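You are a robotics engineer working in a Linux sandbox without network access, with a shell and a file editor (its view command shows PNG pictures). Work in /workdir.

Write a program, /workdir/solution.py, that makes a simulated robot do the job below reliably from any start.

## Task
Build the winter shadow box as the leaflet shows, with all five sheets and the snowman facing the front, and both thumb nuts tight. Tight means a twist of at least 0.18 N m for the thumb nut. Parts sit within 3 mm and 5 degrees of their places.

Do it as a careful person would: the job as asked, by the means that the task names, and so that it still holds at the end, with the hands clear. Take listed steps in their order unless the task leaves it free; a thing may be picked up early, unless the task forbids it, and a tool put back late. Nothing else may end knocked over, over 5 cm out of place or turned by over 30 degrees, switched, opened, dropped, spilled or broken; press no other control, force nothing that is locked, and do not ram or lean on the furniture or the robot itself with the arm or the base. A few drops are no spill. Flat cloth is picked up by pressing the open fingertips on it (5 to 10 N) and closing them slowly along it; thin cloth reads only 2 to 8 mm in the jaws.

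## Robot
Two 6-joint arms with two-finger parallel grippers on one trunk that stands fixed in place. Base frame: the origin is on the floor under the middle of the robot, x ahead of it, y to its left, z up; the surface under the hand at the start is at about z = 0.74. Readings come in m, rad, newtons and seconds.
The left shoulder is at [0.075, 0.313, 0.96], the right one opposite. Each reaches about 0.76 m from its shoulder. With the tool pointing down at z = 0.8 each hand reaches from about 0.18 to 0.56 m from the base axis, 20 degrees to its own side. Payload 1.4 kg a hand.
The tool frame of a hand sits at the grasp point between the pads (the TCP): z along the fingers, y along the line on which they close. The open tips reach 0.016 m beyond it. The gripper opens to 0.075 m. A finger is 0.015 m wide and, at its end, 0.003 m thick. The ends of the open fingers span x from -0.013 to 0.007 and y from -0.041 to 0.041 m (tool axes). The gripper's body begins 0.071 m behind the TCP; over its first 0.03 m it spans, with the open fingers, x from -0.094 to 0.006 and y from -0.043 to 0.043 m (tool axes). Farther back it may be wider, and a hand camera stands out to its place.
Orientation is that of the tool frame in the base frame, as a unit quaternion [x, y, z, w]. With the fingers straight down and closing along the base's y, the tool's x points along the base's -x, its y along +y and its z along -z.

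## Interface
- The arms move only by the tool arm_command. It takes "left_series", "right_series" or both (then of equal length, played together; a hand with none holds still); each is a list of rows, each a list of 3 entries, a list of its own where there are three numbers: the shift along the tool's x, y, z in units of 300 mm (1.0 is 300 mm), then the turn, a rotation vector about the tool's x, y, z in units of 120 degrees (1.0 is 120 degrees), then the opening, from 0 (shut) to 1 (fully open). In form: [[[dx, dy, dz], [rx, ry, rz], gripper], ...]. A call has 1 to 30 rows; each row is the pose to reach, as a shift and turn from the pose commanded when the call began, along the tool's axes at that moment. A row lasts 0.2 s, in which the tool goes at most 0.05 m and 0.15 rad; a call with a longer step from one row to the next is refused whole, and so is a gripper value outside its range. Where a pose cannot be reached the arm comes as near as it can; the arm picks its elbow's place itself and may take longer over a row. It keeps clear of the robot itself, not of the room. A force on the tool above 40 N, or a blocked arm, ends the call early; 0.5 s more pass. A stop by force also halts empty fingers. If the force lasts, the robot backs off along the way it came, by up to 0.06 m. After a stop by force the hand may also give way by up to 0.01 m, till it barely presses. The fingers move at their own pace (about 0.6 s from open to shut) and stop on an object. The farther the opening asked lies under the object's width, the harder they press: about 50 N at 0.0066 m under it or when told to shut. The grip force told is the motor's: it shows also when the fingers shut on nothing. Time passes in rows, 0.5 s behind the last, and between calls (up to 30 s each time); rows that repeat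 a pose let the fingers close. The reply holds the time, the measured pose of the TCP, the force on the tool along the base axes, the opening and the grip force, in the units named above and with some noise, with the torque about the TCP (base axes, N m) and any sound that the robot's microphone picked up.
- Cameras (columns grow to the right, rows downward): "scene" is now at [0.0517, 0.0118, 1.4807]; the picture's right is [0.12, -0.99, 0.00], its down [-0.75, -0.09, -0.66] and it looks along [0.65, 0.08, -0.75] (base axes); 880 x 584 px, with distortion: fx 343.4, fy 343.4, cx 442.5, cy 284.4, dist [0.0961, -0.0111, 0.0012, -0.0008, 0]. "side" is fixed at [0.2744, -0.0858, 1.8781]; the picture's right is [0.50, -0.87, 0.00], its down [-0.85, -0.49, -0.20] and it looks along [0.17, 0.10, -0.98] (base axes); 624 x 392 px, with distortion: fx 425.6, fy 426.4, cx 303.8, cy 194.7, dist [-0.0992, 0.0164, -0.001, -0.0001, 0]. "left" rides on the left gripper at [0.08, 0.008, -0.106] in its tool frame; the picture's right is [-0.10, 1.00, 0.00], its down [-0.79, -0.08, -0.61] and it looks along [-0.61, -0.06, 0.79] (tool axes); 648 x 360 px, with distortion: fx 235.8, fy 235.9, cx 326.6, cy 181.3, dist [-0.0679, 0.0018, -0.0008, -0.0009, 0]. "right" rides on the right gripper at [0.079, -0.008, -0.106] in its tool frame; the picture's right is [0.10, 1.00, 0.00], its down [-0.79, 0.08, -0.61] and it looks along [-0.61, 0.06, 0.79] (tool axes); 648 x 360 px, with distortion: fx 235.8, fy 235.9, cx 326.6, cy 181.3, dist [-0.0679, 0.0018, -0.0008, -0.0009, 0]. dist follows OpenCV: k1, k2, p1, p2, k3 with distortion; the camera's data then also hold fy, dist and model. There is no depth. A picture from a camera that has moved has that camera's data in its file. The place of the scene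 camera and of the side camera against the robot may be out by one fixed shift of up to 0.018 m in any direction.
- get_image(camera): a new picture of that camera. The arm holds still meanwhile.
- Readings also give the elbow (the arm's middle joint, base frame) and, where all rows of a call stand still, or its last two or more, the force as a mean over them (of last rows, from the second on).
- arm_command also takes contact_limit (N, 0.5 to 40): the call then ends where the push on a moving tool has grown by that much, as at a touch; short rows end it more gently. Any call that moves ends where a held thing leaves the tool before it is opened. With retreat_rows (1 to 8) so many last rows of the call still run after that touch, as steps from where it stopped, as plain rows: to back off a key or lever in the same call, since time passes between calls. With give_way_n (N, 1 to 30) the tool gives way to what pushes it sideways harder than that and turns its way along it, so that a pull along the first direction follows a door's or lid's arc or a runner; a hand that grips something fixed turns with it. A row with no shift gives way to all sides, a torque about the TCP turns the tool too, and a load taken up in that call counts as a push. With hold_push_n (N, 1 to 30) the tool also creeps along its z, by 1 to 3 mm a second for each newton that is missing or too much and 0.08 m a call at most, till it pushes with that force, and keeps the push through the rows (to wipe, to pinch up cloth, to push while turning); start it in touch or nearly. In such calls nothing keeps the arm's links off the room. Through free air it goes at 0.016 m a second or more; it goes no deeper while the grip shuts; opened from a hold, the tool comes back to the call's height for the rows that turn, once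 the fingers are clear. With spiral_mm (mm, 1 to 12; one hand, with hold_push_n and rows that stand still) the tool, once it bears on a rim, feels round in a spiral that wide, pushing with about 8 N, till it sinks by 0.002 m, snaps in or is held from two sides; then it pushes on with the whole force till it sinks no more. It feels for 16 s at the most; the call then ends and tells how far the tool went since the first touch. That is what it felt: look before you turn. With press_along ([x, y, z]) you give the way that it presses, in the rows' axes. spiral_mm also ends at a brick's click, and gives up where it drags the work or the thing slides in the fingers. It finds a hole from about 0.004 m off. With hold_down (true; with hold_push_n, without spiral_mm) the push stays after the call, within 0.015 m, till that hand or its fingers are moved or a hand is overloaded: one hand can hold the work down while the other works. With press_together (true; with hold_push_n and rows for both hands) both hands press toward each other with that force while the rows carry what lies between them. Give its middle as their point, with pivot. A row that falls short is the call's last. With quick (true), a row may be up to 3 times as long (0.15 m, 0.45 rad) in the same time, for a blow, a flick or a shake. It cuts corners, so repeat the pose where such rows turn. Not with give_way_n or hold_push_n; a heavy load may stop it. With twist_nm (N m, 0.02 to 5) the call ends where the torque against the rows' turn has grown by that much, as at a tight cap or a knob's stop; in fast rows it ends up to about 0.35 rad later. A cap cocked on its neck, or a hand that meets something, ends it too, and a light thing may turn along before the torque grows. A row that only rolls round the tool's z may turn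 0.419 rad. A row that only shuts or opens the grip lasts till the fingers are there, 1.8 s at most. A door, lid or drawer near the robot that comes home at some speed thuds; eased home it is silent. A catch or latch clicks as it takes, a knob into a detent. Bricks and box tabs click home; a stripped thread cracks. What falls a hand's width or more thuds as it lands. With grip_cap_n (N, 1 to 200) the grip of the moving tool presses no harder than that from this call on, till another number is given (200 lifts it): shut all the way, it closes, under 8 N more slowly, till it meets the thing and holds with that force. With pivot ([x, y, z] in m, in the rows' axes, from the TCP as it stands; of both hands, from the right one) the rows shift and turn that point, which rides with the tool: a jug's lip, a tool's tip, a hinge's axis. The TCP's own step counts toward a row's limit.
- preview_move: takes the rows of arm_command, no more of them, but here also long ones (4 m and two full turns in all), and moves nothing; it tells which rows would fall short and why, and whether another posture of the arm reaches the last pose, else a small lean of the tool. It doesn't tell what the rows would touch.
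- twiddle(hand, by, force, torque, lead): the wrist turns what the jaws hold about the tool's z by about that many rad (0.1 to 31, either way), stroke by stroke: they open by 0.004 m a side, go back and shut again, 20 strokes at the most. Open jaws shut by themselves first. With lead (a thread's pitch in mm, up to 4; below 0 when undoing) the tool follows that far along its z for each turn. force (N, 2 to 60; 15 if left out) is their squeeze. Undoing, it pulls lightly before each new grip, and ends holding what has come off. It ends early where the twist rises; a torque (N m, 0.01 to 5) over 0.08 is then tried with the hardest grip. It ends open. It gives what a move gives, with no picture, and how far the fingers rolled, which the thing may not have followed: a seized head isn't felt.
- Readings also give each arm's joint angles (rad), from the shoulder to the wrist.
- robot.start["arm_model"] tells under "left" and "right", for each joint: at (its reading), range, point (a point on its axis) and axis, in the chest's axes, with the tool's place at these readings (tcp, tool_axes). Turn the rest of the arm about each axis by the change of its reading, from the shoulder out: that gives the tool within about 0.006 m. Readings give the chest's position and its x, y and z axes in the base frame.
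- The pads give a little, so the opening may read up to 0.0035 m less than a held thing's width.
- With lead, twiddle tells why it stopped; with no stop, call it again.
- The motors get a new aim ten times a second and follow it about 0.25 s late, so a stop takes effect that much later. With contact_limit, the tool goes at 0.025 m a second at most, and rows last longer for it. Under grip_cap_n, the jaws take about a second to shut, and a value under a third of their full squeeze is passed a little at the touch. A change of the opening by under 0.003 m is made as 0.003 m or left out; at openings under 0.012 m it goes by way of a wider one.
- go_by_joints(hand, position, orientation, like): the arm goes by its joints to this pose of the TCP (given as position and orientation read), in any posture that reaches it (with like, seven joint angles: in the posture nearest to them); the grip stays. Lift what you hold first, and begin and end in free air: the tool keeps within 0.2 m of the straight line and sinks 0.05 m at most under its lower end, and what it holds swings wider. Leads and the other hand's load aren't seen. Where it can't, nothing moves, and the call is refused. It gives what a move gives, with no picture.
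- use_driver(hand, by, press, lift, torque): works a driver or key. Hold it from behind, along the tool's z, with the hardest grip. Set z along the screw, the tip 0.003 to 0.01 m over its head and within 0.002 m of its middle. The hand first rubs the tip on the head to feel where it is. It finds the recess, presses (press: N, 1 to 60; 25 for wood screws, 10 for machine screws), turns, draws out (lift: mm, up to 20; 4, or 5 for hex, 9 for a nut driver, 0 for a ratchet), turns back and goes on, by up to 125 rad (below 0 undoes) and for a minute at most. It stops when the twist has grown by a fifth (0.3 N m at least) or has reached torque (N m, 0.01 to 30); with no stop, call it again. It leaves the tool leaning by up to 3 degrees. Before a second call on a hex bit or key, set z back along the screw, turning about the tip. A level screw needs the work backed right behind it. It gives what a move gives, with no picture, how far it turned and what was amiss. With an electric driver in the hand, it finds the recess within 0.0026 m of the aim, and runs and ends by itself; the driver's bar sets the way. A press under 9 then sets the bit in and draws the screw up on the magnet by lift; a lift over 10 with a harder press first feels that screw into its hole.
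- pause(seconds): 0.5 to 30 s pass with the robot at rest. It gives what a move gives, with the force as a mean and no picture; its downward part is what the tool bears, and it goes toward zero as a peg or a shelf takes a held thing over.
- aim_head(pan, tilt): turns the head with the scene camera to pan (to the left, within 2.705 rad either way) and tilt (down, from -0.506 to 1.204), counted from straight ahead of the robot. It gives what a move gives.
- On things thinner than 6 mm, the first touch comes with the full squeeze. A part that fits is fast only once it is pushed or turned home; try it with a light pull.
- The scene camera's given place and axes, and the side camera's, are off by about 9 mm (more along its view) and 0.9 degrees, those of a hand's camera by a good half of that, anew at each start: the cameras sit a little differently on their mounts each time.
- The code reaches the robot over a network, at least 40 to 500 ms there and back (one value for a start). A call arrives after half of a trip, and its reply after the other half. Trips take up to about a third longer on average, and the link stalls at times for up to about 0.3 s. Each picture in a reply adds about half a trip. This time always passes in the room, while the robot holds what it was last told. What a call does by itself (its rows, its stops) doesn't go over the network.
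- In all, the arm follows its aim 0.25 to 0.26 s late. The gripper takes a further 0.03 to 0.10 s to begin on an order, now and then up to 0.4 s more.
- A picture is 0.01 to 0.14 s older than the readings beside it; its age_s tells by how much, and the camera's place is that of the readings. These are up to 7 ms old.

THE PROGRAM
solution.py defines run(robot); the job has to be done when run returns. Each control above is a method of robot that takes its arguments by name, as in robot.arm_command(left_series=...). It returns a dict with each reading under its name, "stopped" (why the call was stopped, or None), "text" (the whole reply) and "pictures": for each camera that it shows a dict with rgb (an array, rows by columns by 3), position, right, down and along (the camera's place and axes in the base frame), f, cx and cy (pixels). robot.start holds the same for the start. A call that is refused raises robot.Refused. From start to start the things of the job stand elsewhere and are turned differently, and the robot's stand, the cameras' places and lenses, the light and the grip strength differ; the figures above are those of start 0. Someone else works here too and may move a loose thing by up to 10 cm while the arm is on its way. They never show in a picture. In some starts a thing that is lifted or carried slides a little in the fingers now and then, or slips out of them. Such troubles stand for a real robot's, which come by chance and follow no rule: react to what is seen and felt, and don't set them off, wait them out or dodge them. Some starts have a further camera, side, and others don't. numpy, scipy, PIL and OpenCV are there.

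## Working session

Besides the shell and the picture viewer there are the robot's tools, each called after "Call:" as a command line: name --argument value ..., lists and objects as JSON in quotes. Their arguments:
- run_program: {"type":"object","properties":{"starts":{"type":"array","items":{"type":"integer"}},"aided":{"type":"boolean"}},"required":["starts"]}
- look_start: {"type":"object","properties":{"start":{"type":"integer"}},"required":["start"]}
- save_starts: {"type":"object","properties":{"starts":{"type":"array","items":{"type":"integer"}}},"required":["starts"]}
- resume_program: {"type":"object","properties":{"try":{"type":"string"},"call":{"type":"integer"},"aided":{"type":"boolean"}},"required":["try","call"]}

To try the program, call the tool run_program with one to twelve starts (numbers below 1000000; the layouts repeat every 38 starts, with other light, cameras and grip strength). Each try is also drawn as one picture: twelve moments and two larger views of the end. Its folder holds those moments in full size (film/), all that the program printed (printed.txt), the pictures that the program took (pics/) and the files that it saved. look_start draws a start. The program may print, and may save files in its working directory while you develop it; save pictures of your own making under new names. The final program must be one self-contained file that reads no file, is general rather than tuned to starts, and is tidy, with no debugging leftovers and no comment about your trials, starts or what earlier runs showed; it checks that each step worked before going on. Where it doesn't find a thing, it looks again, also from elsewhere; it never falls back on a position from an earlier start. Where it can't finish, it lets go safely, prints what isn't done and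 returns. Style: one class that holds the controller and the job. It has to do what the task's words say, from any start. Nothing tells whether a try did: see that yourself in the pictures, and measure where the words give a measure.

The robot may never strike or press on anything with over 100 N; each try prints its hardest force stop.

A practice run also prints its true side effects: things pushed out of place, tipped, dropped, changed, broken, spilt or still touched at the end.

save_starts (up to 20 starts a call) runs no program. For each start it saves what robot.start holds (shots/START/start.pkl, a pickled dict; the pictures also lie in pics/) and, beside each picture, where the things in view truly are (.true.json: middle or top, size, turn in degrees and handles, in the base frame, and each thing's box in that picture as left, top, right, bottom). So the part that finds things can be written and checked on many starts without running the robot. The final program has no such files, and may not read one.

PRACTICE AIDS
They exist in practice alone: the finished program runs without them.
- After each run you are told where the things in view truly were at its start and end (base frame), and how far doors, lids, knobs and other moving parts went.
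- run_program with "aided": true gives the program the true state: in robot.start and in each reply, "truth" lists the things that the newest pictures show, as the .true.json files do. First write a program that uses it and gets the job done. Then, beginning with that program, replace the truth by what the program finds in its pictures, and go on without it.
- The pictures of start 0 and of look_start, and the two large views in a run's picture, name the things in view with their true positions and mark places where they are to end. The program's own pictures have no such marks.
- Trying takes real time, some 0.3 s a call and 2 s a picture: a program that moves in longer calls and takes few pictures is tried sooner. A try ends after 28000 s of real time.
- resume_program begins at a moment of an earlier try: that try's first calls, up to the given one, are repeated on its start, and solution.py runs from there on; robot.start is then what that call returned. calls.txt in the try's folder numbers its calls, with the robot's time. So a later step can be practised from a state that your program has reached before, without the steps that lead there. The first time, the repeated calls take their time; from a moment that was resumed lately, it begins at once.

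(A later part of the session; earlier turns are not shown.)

```bash
cd /workdir && cat src/j_job.py src/z_run.py
```

```text
    # ------------------------------------------------------------ the job

    def prepare(self):
        """Finds the box and all parts, and calibrates both arms against the box."""
        for hand in SIDE:
            self.park(hand)
        for pan in (0.0, -0.3, 0.3):
            self.note(self.robot.aim_head(pan=pan, tilt=1.0))
            view = self.snap("scene")
            if self.find_box(view) and self.sight_box(view) and self.find_sheets(view):
                break
        else:
            raise Trouble("the box and its sheets are nowhere to be seen")
        self.back = self.box[0, 3] + BOARD_HIGH[0]
        for name in ("roof", *FIGURES, *NUTS):
            self.find_in(view, name)
        for hand, s in SIDE.items():
            self.grip(hand, JAW)
            calibrated = self.calibrate_eye(hand)
            seen = 0
            for yaw, elevation, reach in ((20, 50, 0.33), (60, 60, 0.3), (-10, 35, 0.3), (35, 70, 0.28), (80, 45, 0.3),
                                          (70, 30, 0.46), (10, 55, 0.27), (45, 40, 0.27)):
                view = self.look_at(hand, apply(self.box, (-0.01, 0, 0.05)), -s * yaw * DEG, elevation * DEG, reach)
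                seen += self.sight_box(view, search=True)
                calibrated = calibrated or self.calibrate_eye(hand)
                if seen == 6:
                    break
            if seen < 3 or not calibrated:
                raise Trouble(f"the {hand} hand's camera cannot be calibrated")
            self.park(hand)
        self.back = self.box[0, 3] + BOARD_HIGH[0] + 0.01
        self.home_of_box = self.box
        self.lost = [name for name in PARTS if name not in self.things]
        return True

    def move_both(self, goals, force=None):
        """Moves both hands at once, in straight lines and about as far each; force holds what each is to exert."""
        count = max(len(between(self.tool(hand), goals[hand], 0.008, 0.04)) for hand in SIDE)
        shares = np.arange(1, count + 2).clip(max=count) / count
        paths = {hand: self.leg(hand, self.joints(hand), self.solve(hand, goals[hand]), True, shares) for hand in SIDE}
        return self.drive(paths, force and {hand: [force[hand]] * len(shares) for hand in SIDE})

    def haul(self, starts, ways, press):
        """Slides the board with both hands, which go level ways from their starts, pressing down a little.

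        The aims keep one step ahead of the slower hand, and each hand's force grows as long as it lags.
        """
        step, share = 0.012 / max(map(np.linalg.norm, ways.values())), 0.0
        force = {hand: 3.5 * unit(way) - [0, 0, press] for hand, way in ways.items()}
        for _ in range(int(2 / step) + 16):
            made = {hand: apply(self.tool(hand), PINCH) - apply(starts[hand], PINCH) for hand in SIDE}
            least = min(made[hand] @ way / (way @ way) for hand, way in ways.items())
            if least > 1 - 0.6 * step:
                break
            print("DBG haul", _, round(least, 2), [((share * ways[h] - made[h])*1000).round(1).tolist() for h in SIDE], [f.round(1).tolist() for f in force.values()]) if _ % 2 == 0 else 0
            for hand, way in ways.items():
                force[hand] = np.clip(force[hand] + (share * way - made[hand]) * [80, 60, 0], -14, 14)
            shares = np.linspace(share, np.clip(least + 1.3 * step, share, min(1.0, share + step)), 3)[1:]
            paths = {hand: [self.solve(hand, pose(s * ways[hand]) @ starts[hand]) for s in shares] for hand in SIDE}
            if not self.drive(paths, {hand: [force[hand]] * 2 for hand in SIDE}):
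                break
            share = shares[-1]
        self.move_both({hand: self.tool(hand) for hand in SIDE}, {hand: [0, 0.7 * s, 0] for hand, s in SIDE.items()})

    def find_board_again(self, expected):
        """After the board has been slid to about a known pose, lifts the hands away and has them look where it is."""
        self.state[48:] = *expected[:2, 3], heading(expected)
        self.loosen_box(0.005, 0.02)
        for hand in SIDE:
            self.straight(hand, self.within_reach(hand, shifted(self.tool(hand), dz=0.09)))
            self.park(hand)
        for _ in range(2):
            seen = 0
            for hand, s in SIDE.items():
                for yaw in (20, 60):
                    view = self.look_at(hand, apply(self.box, (0, 0, 0.06)), -s * yaw * DEG, 60 * DEG, 0.27, PARTS)
                    seen += self.sight_box(view, search=True)
                self.park(hand)
            if seen > 1:
                return
            self.find_box(self.snap("scene"))
        raise Trouble("the box is not found again")

    def draw_board_near(self):
        """Pulls the board, by the frame's walls, to where the hands reach all of the box from above."""
        shift = WORK_X - self.box[0, 3]
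        for hand in SIDE:
            self.park(hand)
        for hand in SIDE:
            self.grip(hand, 0.046)
            self.travel(hand, self.off_wall(hand, self.wall_grips()[hand]))
            self.sight_box(self.snap(hand))
        self.move_both(self.wall_grips())
        held = [0.018 < self.grip(hand, 0.0, 40) < 0.026 for hand in SIDE]
        print("DBG walls", [(round(self.opening(h), 4), untwist(inv(self.wall_grips()[h]) @ self.tool(h)) * 1000) for h in SIDE])
        before = {hand: self.at_wall(hand, apply(self.tool(hand), PINCH)) for hand in SIDE}
        if all(held):
            self.haul(before, dict.fromkeys(SIDE, np.array([shift - 0.004, 0, 0])), 2.0)
        slid = np.mean([apply(self.tool(hand), PINCH) - apply(before[hand], PINCH) for hand in SIDE], 0)
        for hand in SIDE:
            self.grip(hand, 0.05)
        self.move_both({hand: self.off_wall(hand, self.tool(hand)) for hand in SIDE})
        self.find_board_again(shifted(self.box, *slid[:2]))
        self.find("roof", *FIGURES, *NUTS)

    def at_wall(self, hand, point, lean=4 * DEG):
        """The tool pose that points along a wall, with the wrist leaning away from the other arm."""
        R = self.box[:3, :3] @ rx(-SIDE[hand] * 0.55 * lean) @ rz(-SIDE[hand] * lean) @ aim(0, 42 * DEG)
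        return pose(point, R) @ pose(-PINCH)

    def off_wall(self, hand, T):
        """A tool pose just clear of a wall that is gripped at T."""
        return self.at_wall(hand, apply(T, PINCH) + [-0.035, 0.004 * SIDE[hand], 0.015], 9 * DEG)

    def wall_grips(self):
        return {hand: self.at_wall(hand, apply(self.box, (WALL_FRONT + 0.014, s * WALL_MIDDLE, 0.05)))
                for hand, s in SIDE.items()}

    def hinders_pull(self, name):
        """Whether a loose thing would be swept along, might topple off the board, or is in the hands' way."""
        T, part = self.where(name), PARTS[name]
        solids, x, y = moved_solids(T, part.solids), *apply(inv(self.box), T[:3, 3])[:2]
        if lies(T) or x < BOARD_LOW[0] + 0.011 or y < BOARD_LOW[1] + 0.011:
            movers = moved_solids(self.box, BOARD_SOLIDS[:1]) + moved_solids(self.where("roof"), ROOF.solids)
            points = solid_points(solids)
            if any(distance(points + [way, 0, 0], 0.0, movers) < 0.015
                   for way in np.linspace(0, self.box[0, 3] - WORK_X, 12)):
                return True
        return any(self.clearance(hand, self.solve(hand, T), 0.05, solids) < 0.008
                   for hand, grip in self.wall_grips().items() for T in (grip, self.off_wall(hand, grip)))

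    def bring_box_near(self):
        """Clears the board's way and pulls it near. Tells whether the box then stands where the work is done."""
        for _ in range(8):
            if self.box[0, 3] < WORK_X + 0.015:
                return True
            name = next((name for name in FIGURES + NUTS if self.hinders_pull(name)), None)
            if name:
                self.examine(name)
                self.set_aside(name, self.fetch(name, lambda: self.plan_aside(name)))
            else:
                self.mark("cleared")  # DBG
                self.draw_board_near()
        return False

    @staticmethod
    def edge_pushes(box):
        """The tool poses in which the shut fingertips stand on the table and bear on the board's front edge."""
        return {hand: box @ pose((BOARD_LOW[0] - 0.003, s * 0.18, 0.001), ry(-5 * DEG) @ aim(-s * 90 * DEG))
                @ pose((0, 0, -0.016)) for hand, s in SIDE.items()}

    def push_board_back(self):
        """Pushes the board, by its front edge, to where it was found."""
        for _ in range(3):
            starts, goals = self.edge_pushes(shifted(self.box, dx=-0.008)), self.edge_pushes(self.home_of_box)
            ways = {hand: goals[hand][:3, 3] - starts[hand][:3, 3] for hand in SIDE}
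            if max(way[0] for way in ways.values()) < 0.02:
                return
            for hand in SIDE:
                self.park(hand)
                self.grip(hand, 0.0, 20)
            for hand, T in starts.items():
                self.travel(hand, shifted(T, dx=-0.004, dz=0.03))
                self.straight(hand, T, 0.006, force=[0, 0, -1.0])
                print("DBG touch", (self.tool(hand) - T)[:3, 3]*1000)
                starts[hand] = shifted(T, dz=self.tool(hand)[2, 3] - T[2, 3] + 0.0025)
            self.haul(starts, ways, 0.3)
            left, right = (apply(self.tool(hand), (0, 0, 0.016)) for hand in SIDE)
            edge = pose((*(left + right)[:2] / 2, self.table), rz(math.atan2(right[0] - left[0], left[1] - right[1])))
            self.move_both({hand: shifted(self.tool(hand), dx=-0.012, dz=0.012) for hand in SIDE})
            self.find_board_again(edge @ pose((0.003 - BOARD_LOW[0], 0, 0)))
            print("DBG pushed", untwist(inv(self.home_of_box) @ self.box)*1000)

    def sits(self, name):
        """Whether a part's noted pose is that of its seat."""
        T, seat = self.things[name].pose, SEATS[name][0]
        print("DBG sits", name, (T[:3, 3] - seat[:3, 3])*1000, self.dbg_error(name))
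        return np.linalg.norm(T[:3, 3] - seat[:3, 3]) < 0.0045 and not lies(T)

    def figure_sits(self, name, tolerance=3 * DEG):
        """Whether a figure stands in its ring, the snowman facing the front; None if it cannot be made out."""
        verdict, turns = None, []
        for yaw in (0, 20, -20):
            view = self.close_view(name, yaw * DEG, 40 * DEG)
            if not self.refit(name, view):
                continue
            if self.sits(name) and name != "snowman":
                return True
            if self.sits(name) and self.read_face(view, 45 * DEG):
                turns.append(wrap(heading(self.things[name].pose) - math.pi))
                if abs(np.mean(turns)) < tolerance:
                    return True
            verdict = False
        self.face_known = self.face_known and (name != "snowman" or bool(turns))
        return verdict

    def fit_figure(self, name):
        self.examine(name)
        if self.sits(name) and self.figure_sits(name):
            return True
        plan = self.bring(name, SEATS[name], 0.03)
        self.insert(name, plan, 0.011, 0.001, 0.003, lambda: self.seen_at(name, plan, 0.0023))
        self.lower(name, plan, 0.0, 2.0)
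        self.let_go(plan.hand, plan.release)
        return self.figure_sits(name)

    def fit_sheet(self, name):
        if self.sits(name):
            return True
        plan = self.bring(name, SEATS[name], 0.118)
        self.straight(plan.hand, self.within_reach(plan.hand, shifted(self.tool(plan.hand), dz=0.1)))
        self.insert(name, plan, 0.107, 0.085, 0.002,
                    lambda: all(self.lower(name, plan, height, 3.0, 0.008) < 0.007 for height in (0.06, 0.03)))
        if all(self.lower(name, plan, 0.0, force, 0.008) > 0.004 for force in (3.0, 7.0, 12.0)):
            raise Trouble(f"the {name} sheet sticks in its slot")
        self.let_go(plan.hand, 0.012)
        self.put(name, self.box @ SEATS[name][0])
        view = self.snap(plan.hand)
        self.sight_box(view)
        if not self.refit(name, view):
            self.find(name)
        if self.sits(name):
            self.put(name, self.box @ SEATS[name][0])
        return self.sits(name)

    def roof_sits(self):
        """Measures how the roof lies on the frame, which the sightings of the box rely on from then on."""
        self.roof_known = False
        self.roof_known = any(self.inspect("roof", yaw * DEG, 45 * DEG, 0.26) and self.sits("roof") for yaw in (0, 25))
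        return self.roof_known

    def fit_roof(self, name):
        if self.sits(name) and self.roof_sits():
            return True
        plan = self.bring(name, SEATS[name], 0.04)
        self.insert(name, plan, 0.023, 0.008, 0.004)
        if all(self.lower(name, plan, 0.0, force) > 0.003 for force in (3.0, 7.0, 12.0)):
            raise Trouble("the roof sticks on the studs")
        self.let_go(plan.hand, plan.release)
        return self.roof_sits()

    def on_stud(self, name):
        return np.linalg.norm(self.things[name].pose[:3, 3] - SEATS[name][0][:3, 3]) < 0.011

    def height_on_stud(self, name):
        """Looks from the side how far over the roof a nut sits on its stud; it is endless if the nut is not there."""
        for yaw in (None, 0.0):
            view, seat = self.close_view(name, yaw, 30 * DEG), self.box @ SEATS[name][0]
            fit = max((fit_pose([view], NUT.outline, shifted(seat, dz=up), [0.0007, 0.0007, 0.004, 0.02, 0.02, 1e-4],
                                self.solids(name), reaches=(5, 4, 3, 2, 2)) for up in (0, PERCH)),
                      key=lambda fit: fit.match)
            offset = fit.pose[:3, 3] - seat[:3, 3]
            print("DBG on stud", round(fit.match, 2), fit.count, offset*1000, self.dbg_error(name, fit.pose))
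            if fit.match > 0.65 and np.linalg.norm(offset[:2]) < 0.004:
                return offset[2]
        return math.inf

    def fit_nut(self, name):
        """Sets a nut over its stud, where it sinks as far as the thread, and screws it down."""
        if not self.on_stud(name):
            self.examine(name)
        if not self.on_stud(name):
            plan = self.bring(name, SEATS[name], 0.028)
            inward = -np.sign(plan.goal[1, 3])
            self.rest_and_measure(name, plan, [shifted(plan.goal, x * MM, inward * y * MM)
                                               for x, y in ((-18, 22), (18, 22), (0, 28), (-28, 4), (28, 4))])
            self.insert(name, plan, 0.0155, PERCH - 0.001, 0.0036, lambda: self.seen_at(name, plan, PERCH + 0.0023))
            self.let_go(plan.hand, plan.release)
        self.put(name, self.box @ shifted(SEATS[name][0], dz=PERCH))
        if self.height_on_stud(name) == math.inf:
            self.find(name)
            return False
        self.screw_down(name)
        self.roof_sits()
        return self.height_on_stud(name) < PERCH / 2

    def over_stud(self, stroke, height, yaw):
        """The tool pose that grips a nut which is at some height on its stud."""
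        pinch = apply(self.box @ SEATS[stroke.name][0], (0, 0, height + 0.0105 + 0.007 * stroke.pitch))
        return pose(pinch, aim(yaw, stroke.pitch)) @ pose(-PINCH)

    def plan_stroke(self, name, hand, pitch):
        """The yaws from which and to which a hand, its fingers leaning by pitch, turns a nut clockwise in one go."""
        stroke = SimpleNamespace(name=name, hand=hand, pitch=pitch)
        reached = [min(self.reserve(hand, self.over_stud(stroke, height, yaw)) for height in (0, 0.008)) > 0.05
                   for yaw in STROKE_YAWS]
        groups = itertools.groupby(zip(STROKE_YAWS, reached), lambda pair: pair[1])
        run = max(([yaw for yaw, _ in group] for good, group in groups if good), key=len, default=[0.0])
        spare = max(0.0, run[-1] - run[0] - 3.7) / 2
        stroke.start, stroke.end = run[-1] - spare, run[0] + spare
        stroke.merit = stroke.start - stroke.end - 5 * pitch + SIDE[hand] * (self.box @ SEATS[name][0])[1, 3]
        return stroke

    def roll(self, stroke, height, start, end, push=0.0, **options):
        """Turns a hand about a stud. Tells whether it came to the end."""
        yaws = np.linspace(start, end, 1 + math.ceil(abs(end - start) / 0.135))
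        path = [self.solve(stroke.hand, self.over_stud(stroke, height, yaw)) for yaw in (*yaws[1:], end)]
        return self.drive({stroke.hand: path}, {stroke.hand: [np.array([0, 0, -push])] * len(path)}, **options)

    def yaw(self, stroke):
        """Where in its stroke the hand is now."""
        middle = (stroke.start + stroke.end) / 2
        return middle + wrap(heading(self.tool(stroke.hand), 1) - math.pi / 2 - middle)

    def screw_down(self, name):
        """Turns a nut down its thread, stroke by stroke, and tightens it."""
        stroke = max((self.plan_stroke(name, hand, pitch * DEG) for hand in SIDE for pitch in (0, 5, 10, 15)),
                     key=lambda stroke: stroke.merit)
        hand, start, end, height = stroke.hand, stroke.start, stroke.end, PERCH
        print("DBG strokes", hand, round(start/DEG), round(end/DEG), round(stroke.pitch/DEG))
        if start - end < 0.6:
            raise Trouble(f"no hand can turn the {name}")
        self.park(OTHER[hand])
        self.grip(hand, 0.044)
        self.travel(hand, self.within_reach(hand, self.over_stud(stroke, height + 0.025, start)))
        self.sight_box(self.snap(hand))
        self.straight(hand, self.over_stud(stroke, height, start), 0.006)
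        tight = False
        for _ in range(math.ceil(60 / (start - end))):
            if not 0.02 < self.grip(hand, 0.0) < 0.028:
                break
            free = self.roll(stroke, height, start, end, 1.5, twist_nm=0.25)
            print("DBG stroke", free, self.reading[hand + "_ft_torque"], self.reading[hand + "_ft_force"], round(self.opening(hand),4), untwist(inv(self.over_stud(stroke, height, end)) @ self.tool(hand))[:3]*1000)
            if not free or self.reading[hand + "_ft_torque"][2] > 0.2:
                tight = self.tighten(stroke, height)
            yaw = self.yaw(stroke)
            height = max(0.0, height - THREAD_PITCH * (start - yaw) / (2 * math.pi))
            self.straight(hand, self.tool(hand))
            self.grip(hand, 0.04)
            if tight:
                break
            self.roll(stroke, height, yaw, start)
        self.grip(hand, 0.044)
        self.put(name, self.box @ shifted(SEATS[name][0], dz=0.0 if tight else PERCH))
        self.straight(hand, self.within_reach(hand, shifted(self.tool(hand), dz=0.03)), 0.006)
        if not tight:
            raise Trouble(f"the {name} does not come tight")

    def tighten(self, stroke, height):
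        """Turns a gripped nut on in small steps, as far as the stroke's end. Tells whether it is tight.

        The torque that is read includes the wrist's friction; the pads slip at about 0.55 N m.
        """
        yaw, torques = self.yaw(stroke), [0.0]
        while len(torques) < 16 and yaw > stroke.end - 0.03 and min(torques[-2:]) < 0.4:
            yaw -= 3 * DEG
            self.roll(stroke, height, yaw + 3 * DEG, yaw, 1.5)
            torques.append(self.reading[stroke.hand + "_ft_torque"][2])
        print("DBG torques", torques)
        return sorted(torques + [0.0])[-2] > (0.33 if len(torques) == 16 else 0.399)

    def insist(self, step, *arguments):
        """Repeats a step until it tells that it has worked, each time with empty hands and lost things found again."""
        for _ in range(6):
            try:
                self.empty_hands()
                self.find()
                if step(*arguments):
                    return
            except Trouble as trouble:
                print(f"Starting over: {trouble}")
                traceback.print_exc(file=__import__("sys").stdout)  # DBG
        self.lost = []
        raise Trouble(" ".join(["giving up the step:", *step.__name__.split("_"), *arguments]))

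    def complete(self, name):
        self.insist(self.fit_figure if name in FIGURES else self.fit_sheet if name in SLOTS
                    else self.fit_nut if name in NUTS else self.fit_roof, name)
        self.done.append(name)

    def empty_hands(self):
        """Returns what the hands hold to where it was taken from, and opens fingers that are shut on anything else."""
        for hand, arm in self.arms.items():
            name, plan = self.held(hand), arm.plan
            if name:
                plan.goal, plan.rise, plan.final = plan.origin, 0.03, False
                self.hover(name, plan, 0.018, exact=name in SLOTS)
                self.lower(name, plan, 0.0, 1.5)
                self.let_go(hand, plan.opening)
                self.lost.append(name)
            elif arm.jaw == 0:
                self.grip(hand, self.opening(hand) + 0.016)

    def attempt(self, step, *arguments):
        """Runs a step. Tells whether it came to its end, and says why if not."""
        try:
            step(*arguments)
            return True
        except Exception as trouble:
            print(f"{step.__name__.replace('_', ' ')} failed: {trouble}")
            traceback.print_exc(file=__import__("sys").stdout)  # DBG
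            return False

    def build(self):
        self.insist(self.prepare)
        self.mark("prepared")  # DBG
        self.insist(self.bring_box_near)
        self.mark("pulled")  # DBG
        for name in SEATS:
            self.complete(name)
            self.mark(name)  # DBG

    def check_figures(self):
        for name in FIGURES:
            if name in self.done and self.figure_sits(name, 4.5 * DEG) is False:
                self.done.remove(name)
                self.complete(name)

    def work(self):
        self.attempt(self.build)
        self.attempt(self.empty_hands)
        if self.home_of_box is not None:
            self.attempt(self.push_board_back)
            self.attempt(self.check_figures)
        for hand in SIDE:
            self.attempt(self.park, hand)
        missing = [name for name in SEATS if name not in self.done]
        print("Not done: " + ", ".join(missing) if missing else "The shadow box is built and both nuts are tight.")


def run(robot):
    ShadowBoxBuilder(robot).work()
```

```bash
cd /workdir && cat src/e_control.py dev.py lib.py; cat t67.py; ls runs | tail -8
```

```text
# ---------------------------------------------------------------- the controller and the job

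# The calibration holds for each arm: joint offsets, joint play, the shoulder's twist and the camera's twist.
# Behind both arms stand x, y and yaw of the box.
BLOCK = {"left": 0, "right": 24}
ARM_MEAN = np.r_[np.zeros(6), -3e-3, -1.7e-3, -0.5e-3, np.zeros(15)]
ARM_SPREAD = np.r_[0.012, 0.02, 0.02, 0.06, 0.05, 0.03, [0.7e-3] * 6, [0.015] * 3, [0.02] * 3, [0.005] * 3, [0.008] * 3]
PINCH = np.array([-1, 0, 9]) * MM
WORK_X = 0.385
STROKE_YAWS = np.arange(-180, 181, 4) * DEG


class Trouble(Exception):
    """A step cannot be done from where things are now."""


class Blocked(Trouble):
    """A hand cannot get to where it is wanted."""


class Moved(Trouble):
    """A thing is not where the plan had it; one that is named has to be searched for."""


class ShadowBoxBuilder:
    def __init__(self, robot):
        self.robot = robot
        self.reading = robot.start
        self.table = 0.74
        self.state = np.r_[ARM_MEAN, ARM_MEAN, 1.0, 0, 0]
        self.doubt = np.diag(np.r_[ARM_SPREAD, ARM_SPREAD, 1e-4, 1e-4, 1e-4] ** 2)
        self.arms = {}
        for hand in SIDE:
            q = self.read_joints(hand)
            self.arms[hand] = SimpleNamespace(
                sent=self.read_tool(hand), sure=True, q=q, play=np.zeros(6), strain=np.zeros(6), lag=LAG.copy(),
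                plan=None, jaw=self.opening(hand),
                eye=inv(forward(hand, q)) @ make_view(robot.start["pictures"][hand]).pose)
        self.things = {}
        self.done, self.lost, self.tried = [], [], []
        self.face_known = self.roof_known = False
        self.back = math.inf
        self.home_of_box = None
        self.random = np.random.default_rng(0)

    # ------------------------------------------------------------ readings and calibration

    def read_tool(self, hand):
        return pose(self.reading[hand + "_position"],
                    Rotation.from_quat(self.reading[hand + "_orientation"]).as_matrix())

    def read_joints(self, hand):
        return sharpened(hand, np.delete(self.reading[hand + "_joint angles"], 2), self.read_tool(hand), (5.0, 0.8))

    def opening(self, hand):
        return self.reading[hand + "_opening"]

    def errors(self, hand):
        return self.state[BLOCK[hand]:BLOCK[hand] + 24].reshape(4, 6)

    def mount(self, hand):
        shoulder = pose(SHOULDER * [1, SIDE[hand], 1])
        return shoulder @ twist(self.errors(hand)[2]) @ inv(shoulder)

    def joints(self, hand):
        """The joints' true angles."""
        arm, (offsets, play) = self.arms[hand], self.errors(hand)[:2]
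        return arm.q + offsets + sag(hand, arm.q) + play * arm.play

    def tool(self, hand, q=None):
        return self.mount(hand) @ forward(hand, self.joints(hand) if q is None else q)

    def eye(self, hand):
        return self.arms[hand].eye @ twist(self.errors(hand)[3])

    def solve(self, hand, T):
        return inverse(hand, inv(self.mount(hand)) @ T)

    def reserve(self, hand, T):
        """The room that the joints have left at a tool pose; below zero it is out of reach."""
        return slack(self.solve(hand, T) - self.errors(hand)[0]) - 0.03

    @property
    def box(self):
        return pose((self.state[48], self.state[49], self.table), rz(self.state[50]))

    def learn(self, measure, noise):
        """One step of an iterated Kalman filter; measure() gives the miss and its slope at the present state."""
        before = self.state.copy()
        for _ in range(3):
            miss, slope = measure()
            gain = self.doubt @ slope.T @ np.linalg.inv(slope @ self.doubt @ slope.T + noise)
            self.state = before + gain @ (miss + slope @ (self.state - before))
        print("DBG d2", round(float((m:=miss + slope @ (self.state - before)) @ np.linalg.solve(slope @ self.doubt @ slope.T + noise, m))), end=" ")
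        self.doubt = self.doubt - gain @ slope @ self.doubt
        self.doubt = (self.doubt + self.doubt.T) / 2

    def loosen_box(self, shift, turn):
        self.doubt[48:, 48:] += np.diag([shift, shift, turn]) ** 2

    def box_in_camera(self, hand):
        """Where the hand's camera should see the box, and how that twists with the state."""
        first, mount, box = BLOCK[hand], self.mount(hand), self.box
        T, points, axes = skeleton(hand, self.joints(hand))
        camera = mount @ T @ self.eye(hand)
        slope = np.zeros((6, len(self.state)))
        joints = jacobian(box, apply(mount, points), axes @ mount[:3, :3].T)
        slope[:, first:first + 12] = -np.hstack([joints, joints * self.arms[hand].play])
        for column, frame in ((12, pose(apply(mount, points[0]))), (18, camera)):
            slope[:3, first + column:first + column + 3] = -box[:3, :3].T @ frame[:3, :3]
            slope[:, first + column + 3:first + column + 6] = -jacobian(box, frame[:3, 3], frame[:3, :3].T)
        slope[:2, 48:50], slope[5, 50] = box[:2, :2].T, 1
        return inv(camera) @ box, slope

    # ------------------------------------------------------------ moving

    def note(self, reply):
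        self.reading = reply
        for hand, arm in self.arms.items():
            self.follow(arm, self.read_joints(hand))

    @staticmethod
    def follow(arm, q):
        arm.play, arm.q = np.clip(arm.play + (q - arm.q) / PLAY, -1, 1), q

    def send(self, series, **options):
        """Plays poses, given as the readings count them, to the motors. Tells whether all of them ran."""
        rows = {}
        for hand, poses in series.items():
            arm = self.arms[hand]
            steps = [untwist(inv(arm.sent) @ T) for T in poses]
            rows[hand + "_series"] = [[list(step[:3] / 0.3), list(step[3:] / (120 * DEG)), min(1.0, arm.jaw / JAW)]
                                      for step in steps]
        reply = self.robot.arm_command(**rows, **options)
        self.note(reply)
        for hand, poses in series.items():
            self.arms[hand].sent = poses[-1]
        complete = not reply["stopped"] and "short" not in reply["text"]
        complete or print("DBG stop", reply["stopped"], [l for l in reply["text"].split("\n") if l.split(":")[0] not in reply or "short" in l])
        for hand in series:
            if not (complete and self.arms[hand].sure):
                self.regain(hand)
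        for hand in SIDE:
            name = self.held(hand)
            if name and self.opening(hand) < 0.0015:
                self.put(name, self.where(name))
                self.lost.append(name)
                raise Trouble(f"the {name} has slipped out of the fingers")
        return complete

    def regain(self, hand):
        """After a call that ended early, makes the commanded pose a known one again."""
        arm, here = self.arms[hand], self.read_tool(hand)
        arm.sent, arm.strain, arm.sure = here, np.zeros(6), True
        try:
            self.note(self.robot.go_by_joints(
                hand=hand, position=list(here[:3, 3]), orientation=list(Rotation.from_matrix(here[:3, :3]).as_quat()),
                like=self.reading[hand + "_joint angles"]))
        except self.robot.Refused:
            arm.sure = False

    def commands(self, hand, path, forces=None):
        """Motor angles that carry the joints along a path of true angles in spite of friction and play.

        forces holds for each step the force, in the base frame, that the fingertips are to exert.
        """
        arm = self.arms[hand]
        offsets, play = self.errors(hand)[:2]
        lead = inverse(hand, arm.sent) - arm.q - arm.strain
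        push = np.clip(lead / np.where(lead > 0, *arm.lag), -1, 1)
        last, result = self.joints(hand), []
        for k, q in enumerate(path):
            push, last = np.clip(push + (q - last) / 0.002, -1, 1), q
            arm.strain = np.zeros(6)
            if forces is not None:
                T, points, axes = skeleton(hand, q)
                arm.strain = np.cross(axes, apply(T, PINCH) - points) @ forces[k] / STIFFNESS
            lag = np.where(push > 0, *arm.lag) - play
            result.append(q - offsets - sag(hand, q - offsets) + push * lag + arm.strain)
        return result

    def play_out(self, commands, **options):
        """Sends motor angles for one hand or both, with rows put in between where a step is too long."""
        last = {hand: self.arms[hand].sent for hand in commands}
        series = {hand: [] for hand in commands}
        for row in zip(*commands.values()):
            goals = {hand: forward(hand, np.clip(q, Q_LOW, Q_HIGH)) for hand, q in zip(commands, row)}
            ways = {hand: between(last[hand], goals[hand], 0.047, 0.14) for hand in commands}
            for hand, way in ways.items():
                series[hand] += way + way[-1:] * (max(map(len, ways.values())) - len(way))
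            last = goals
        count = max(map(len, series.values()))
        return all(self.send({hand: poses[k:k + 30] for hand, poses in series.items()}, **options)
                   for k in range(0, count, 30))

    def drive(self, paths, forces=None, **options):
        commands = {hand: self.commands(hand, path, forces and forces[hand]) for hand, path in paths.items()}
        for hand, path in paths.items():
            for q in path[:-3]:
                self.follow(self.arms[hand], q - self.errors(hand)[0] - sag(hand, q))
        done = self.play_out(commands, **options)
        for hand, path in paths.items() if done and not forces else ():
            self.learn_lag(hand, np.diff(path, axis=0)[-4:])
        return done

    def learn_lag(self, hand, steps):
        """Notes how far friction keeps those joints behind that have just made their last steps in one direction."""
        arm = self.arms[hand]
        lead = inverse(hand, arm.sent) - arm.q
        for lag, usual, way in zip(arm.lag, LAG, (1, -1)):
            steady = (way * steps > -1e-4).all(0) & (way * steps.sum(0) > 0.012)
            lag += 0.3 * steady * (np.clip(way * lead, 0.3 * usual, 2.5 * usual) - lag)

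    def straight(self, hand, goal, step=0.012, force=None, start=None):
        """Moves the tool in a straight line, towards the end of it pushing with force if that is given."""
        way = between(self.tool(hand) if start is None else start, goal, step, 5 * step)
        way += way[-1:] * (1 if force is None else 3)
        if min(self.reserve(hand, T) for T in way) < -0.06:
            raise Blocked(f"the {hand} hand does not reach {goal[:3, 3].round(3)}")
        shares = np.clip(np.arange(4 - len(way), 4) / 3, 0, 1)
        return self.drive({hand: [self.solve(hand, T) for T in way]},
                          None if force is None else {hand: np.outer(shares, force)})

    def grip(self, hand, opening, force=200):
        self.arms[hand].jaw = opening
        self.send({hand: [self.arms[hand].sent]}, grip_cap_n=force)
        return self.opening(hand)

    def settle(self, hand, goal, point=PINCH, tolerance=0.7 * MM):
        """Brings a point that rides with the tool over its place at the goal.

        A joint cannot creep, so the wrist's joints step back a little and come again to where they are needed.
        """
        arm, target, bias = self.arms[hand], apply(goal, point), np.zeros(6)
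        for _ in range(5):
            here, q = self.tool(hand), self.joints(hand)
            miss = target - apply(here, point)
            if np.linalg.norm(miss[:2]) < tolerance and abs(miss[2]) < 3 * MM:
                return True
            _, points, axes = skeleton(hand, q)
            slope = np.cross(axes, apply(here, point) - points).T
            if np.linalg.norm(miss) > 4 * MM or np.linalg.svd(slope[:2, 3:5])[1][-1] < 0.07:
                self.straight(hand, goal, 0.004, start=shifted(goal, dz=0.008))
                continue
            change = np.zeros(6)
            change[3:5] = np.linalg.solve(slope[:2, 3:5], miss[:2])
            way = np.where(np.abs(slope[2]) > 0.03, -np.sign(slope[2]), np.sign(change)) * (np.abs(change) > 1e-3)
            there = arm.q + way * (change * way + np.where(way > 0, *arm.lag) + bias)
            back = arm.q + way * (np.minimum(change * way, 0) - np.where(way < 0, *arm.lag) - 0.014)
            self.play_out({hand: [back, back, (back + 2 * there) / 3, there, there]})
            bias += 0.6 * way * np.clip(q + change - self.joints(hand), -0.005, 0.005)
        return False


import pickle, base64, traceback, time, zlib
np.set_printoptions(precision=1, suppress=True, linewidth=200, legacy='1.25')
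TRUE = {"snowman": "snowman", "fir": "fir figure", "roof": "roof", "first nut": "nut", "second nut": "nut"}
def dbg_angles(T): return 'yaw %.0f pitch %.0f' % (wrap(heading(T, 1) - math.pi / 2) / DEG, math.atan2(-T[2, 0], -T[2, 2]) / DEG)
class Counted:
    def __init__(s, robot, n=0): s.r, s.n, s.start, s.Refused, s.truth = robot, n, robot.start, robot.Refused, robot.start.get('truth', [])
    def __getattr__(s, k):
        def call(**kw):
            r = getattr(s.r, k)(**kw)
            s.n += 1
            if k == 'get_image': s.truth = r.get('truth', [])
            return r
        return call
class Dev(ShadowBoxBuilder):
    views = []; log = []
    def snap(self, camera):
        v = super().snap(camera); print(f'[{self.robot.n} p{len(Dev.views)}]', end=' ')
        Dev.views.append((camera, cv2.imencode('.png', v.rgb)[1], {k: x for k, x in vars(v).items() if k not in ('rgb', 'soft', 'covered')}, self.robot.truth, pickle.dumps(self.pack())))
        return v
    def send(self, series, **o):
        r = super().send(series, **o)
        for h in series: Dev.log.append((h, inverse(h, self.arms[h].sent), self.arms[h].q, self.reading[h + '_ft_force'], self.reading[h + '_ft_torque']))
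        return r
    def pack(self): return {k: v for k, v in vars(self).items() if k != 'robot'}
    def mark(self, tag):
        print(f'\n=== {tag} call {self.robot.n} clock {self.reading["clock"]} cpu {time.process_time():.0f}')
        pickle.dump(self.pack(), open(f'state_{self.robot.n}.pkl', 'wb'))
    def dbg_error(self, name, T=None):
        """truth minus estimate (mm), both taken against the box; then yaw and tilt"""
        T = self.where(name) if T is None else T
        ts = [t for t in self.robot.truth if TRUE.get(name, name + ' sheet') in t['name']]
        if not ts: return ''
        for f in self.robot.truth:
            if 'box frame' in f['name']: self.gauge = pose((*f['centre'][:2], .74), rz((f['yaw'] + 90) * DEG))
        if not hasattr(self, 'gauge') or np.shape(self.gauge) != (4, 4): return ''
        T = inv(self.box) @ T; c = apply(T, (0, 0, ts[0]['size'][2] / 2)); G = inv(self.gauge)
        t = min(ts, key=lambda t: np.linalg.norm(c - apply(G, t['centre'])))
        return f"TRUE {(apply(G, t['centre']) - c) * 1000} yaw {wrap((t['yaw'] - 90) * DEG + heading(G)) / DEG:.0f} vs {heading(T) / DEG:.1f} tilt {t['tilt']} vs {math.acos(min(1, T[2, 2])) / DEG:.0f}"
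def run(robot):
    import sys
    out = sys.stdout; sys.stdout = open('log.txt', 'w', buffering=1)
    b = Dev.__new__(Dev)
    if STATE: vars(b).update(pickle.loads(zlib.decompress(base64.b64decode(STATE)))); b.robot = Counted(robot, CALL)
    else: b.__init__(Counted(robot))
    try: body(b)
    except Exception: print(traceback.format_exc())
    finally:
        b.mark('end'); pickle.dump((Dev.views, Dev.log), open('rec.pkl', 'wb')); sys.stdout.close(); sys.stdout = out
        lines = open('log.txt').read().splitlines()
        print('\n'.join(l[:110] for l in lines if any(k in l for k in ('Starting over', 'failed:', 'Not done', 'is built', '=== end', 'thing left', 'passed its limit', 'was blocked')))[-900:])
import glob
for _f in sorted(glob.glob('/workdir/src/[a-d]_*.py')): exec(compile(open(_f).read(),_f,'exec'))
import pickle,time
from common import grid,save,start,truth
np.set_printoptions(precision=2,suppress=True,linewidth=200)
def tcp_of(rd,h): return pose(rd[h+'_position'],Rotation.from_quat(rd[h+'_orientation']).as_matrix())
def draw(v,pts,s=3,col=(255,0,0),im=None):
    if im is None: im=cv2.resize(v.rgb,None,fx=s,fy=s,interpolation=cv2.INTER_CUBIC)
    for u in project(v,pts): cv2.circle(im,tuple(((u+.5)*s-.5).round().astype(int).tolist()),1,col,-1)
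    return im
def load_class(extra=''):
    src=''.join(open(f).read() for f in sorted(glob.glob('/workdir/src/[e-x]_*.py')))+extra
    open('/tmp/cls.py','w').write(src); exec(compile(src,'/tmp/cls.py','exec'),globals()); return ShadowBoxBuilder
def replay(run,fy,extra='',verbose=False):
    st,rec,log=pickle.load(open(f'runs/{run}/rec.pkl','rb')); cur=[None]
    b=load_class(extra)(SimpleNamespace(start=st,get_image=lambda camera:cur[0])); b.state[48:50]=.513,fy
    return b,cur,rec
def from_state(run,call):
    cls=load_class(open('/workdir/dev.py').read().split('def run(')[0]); b=Dev.__new__(Dev); np.set_printoptions(precision=3)
    vars(b).update(pickle.load(open(f'runs/{run}/state_{call}.pkl','rb'))); b.robot=SimpleNamespace(truth=[],n=0); return b
def from_pic(run,k,_c={}):
    if run not in _c: _c[run]=pickle.load(open(f'runs/{run}/rec.pkl','rb'))[0]
    cam,png,d,tr,st=_c[run][k]
    cls=load_class(open('/workdir/dev.py').read().split('def run(')[0]); b=Dev.__new__(Dev); vars(b).update(pickle.loads(st)); b.robot=SimpleNamespace(truth=tr,n=0)
    v=SimpleNamespace(**d); v.rgb=cv2.imdecode(png,1); v.soft=cv2.GaussianBlur(np.sqrt(v.rgb.astype(np.float32)+12),(0,0),.6); v.covered=np.zeros(v.rgb.shape[:2],np.uint8); b.mark_robot(v)
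    return b,v
from lib import *
import sys
run=sys.argv[1]; ims=[]
for k in eval(sys.argv[2]):
    im=from_pic(run,k)[1].rgb; ims.append(cv2.resize(im,(648,360)))
while len(ims)%2: ims.append(ims[0]*0)
save('a',np.vstack([np.hstack(ims[i:i+2]) for i in range(0,len(ims),2)]))
062_start405
062_start406
062_start407
062_start408
062_start409
062_start410
062_start411
063_start401
```

```bash
cd /workdir && python3 mk.py b4.py
```

```text
(no output)
```

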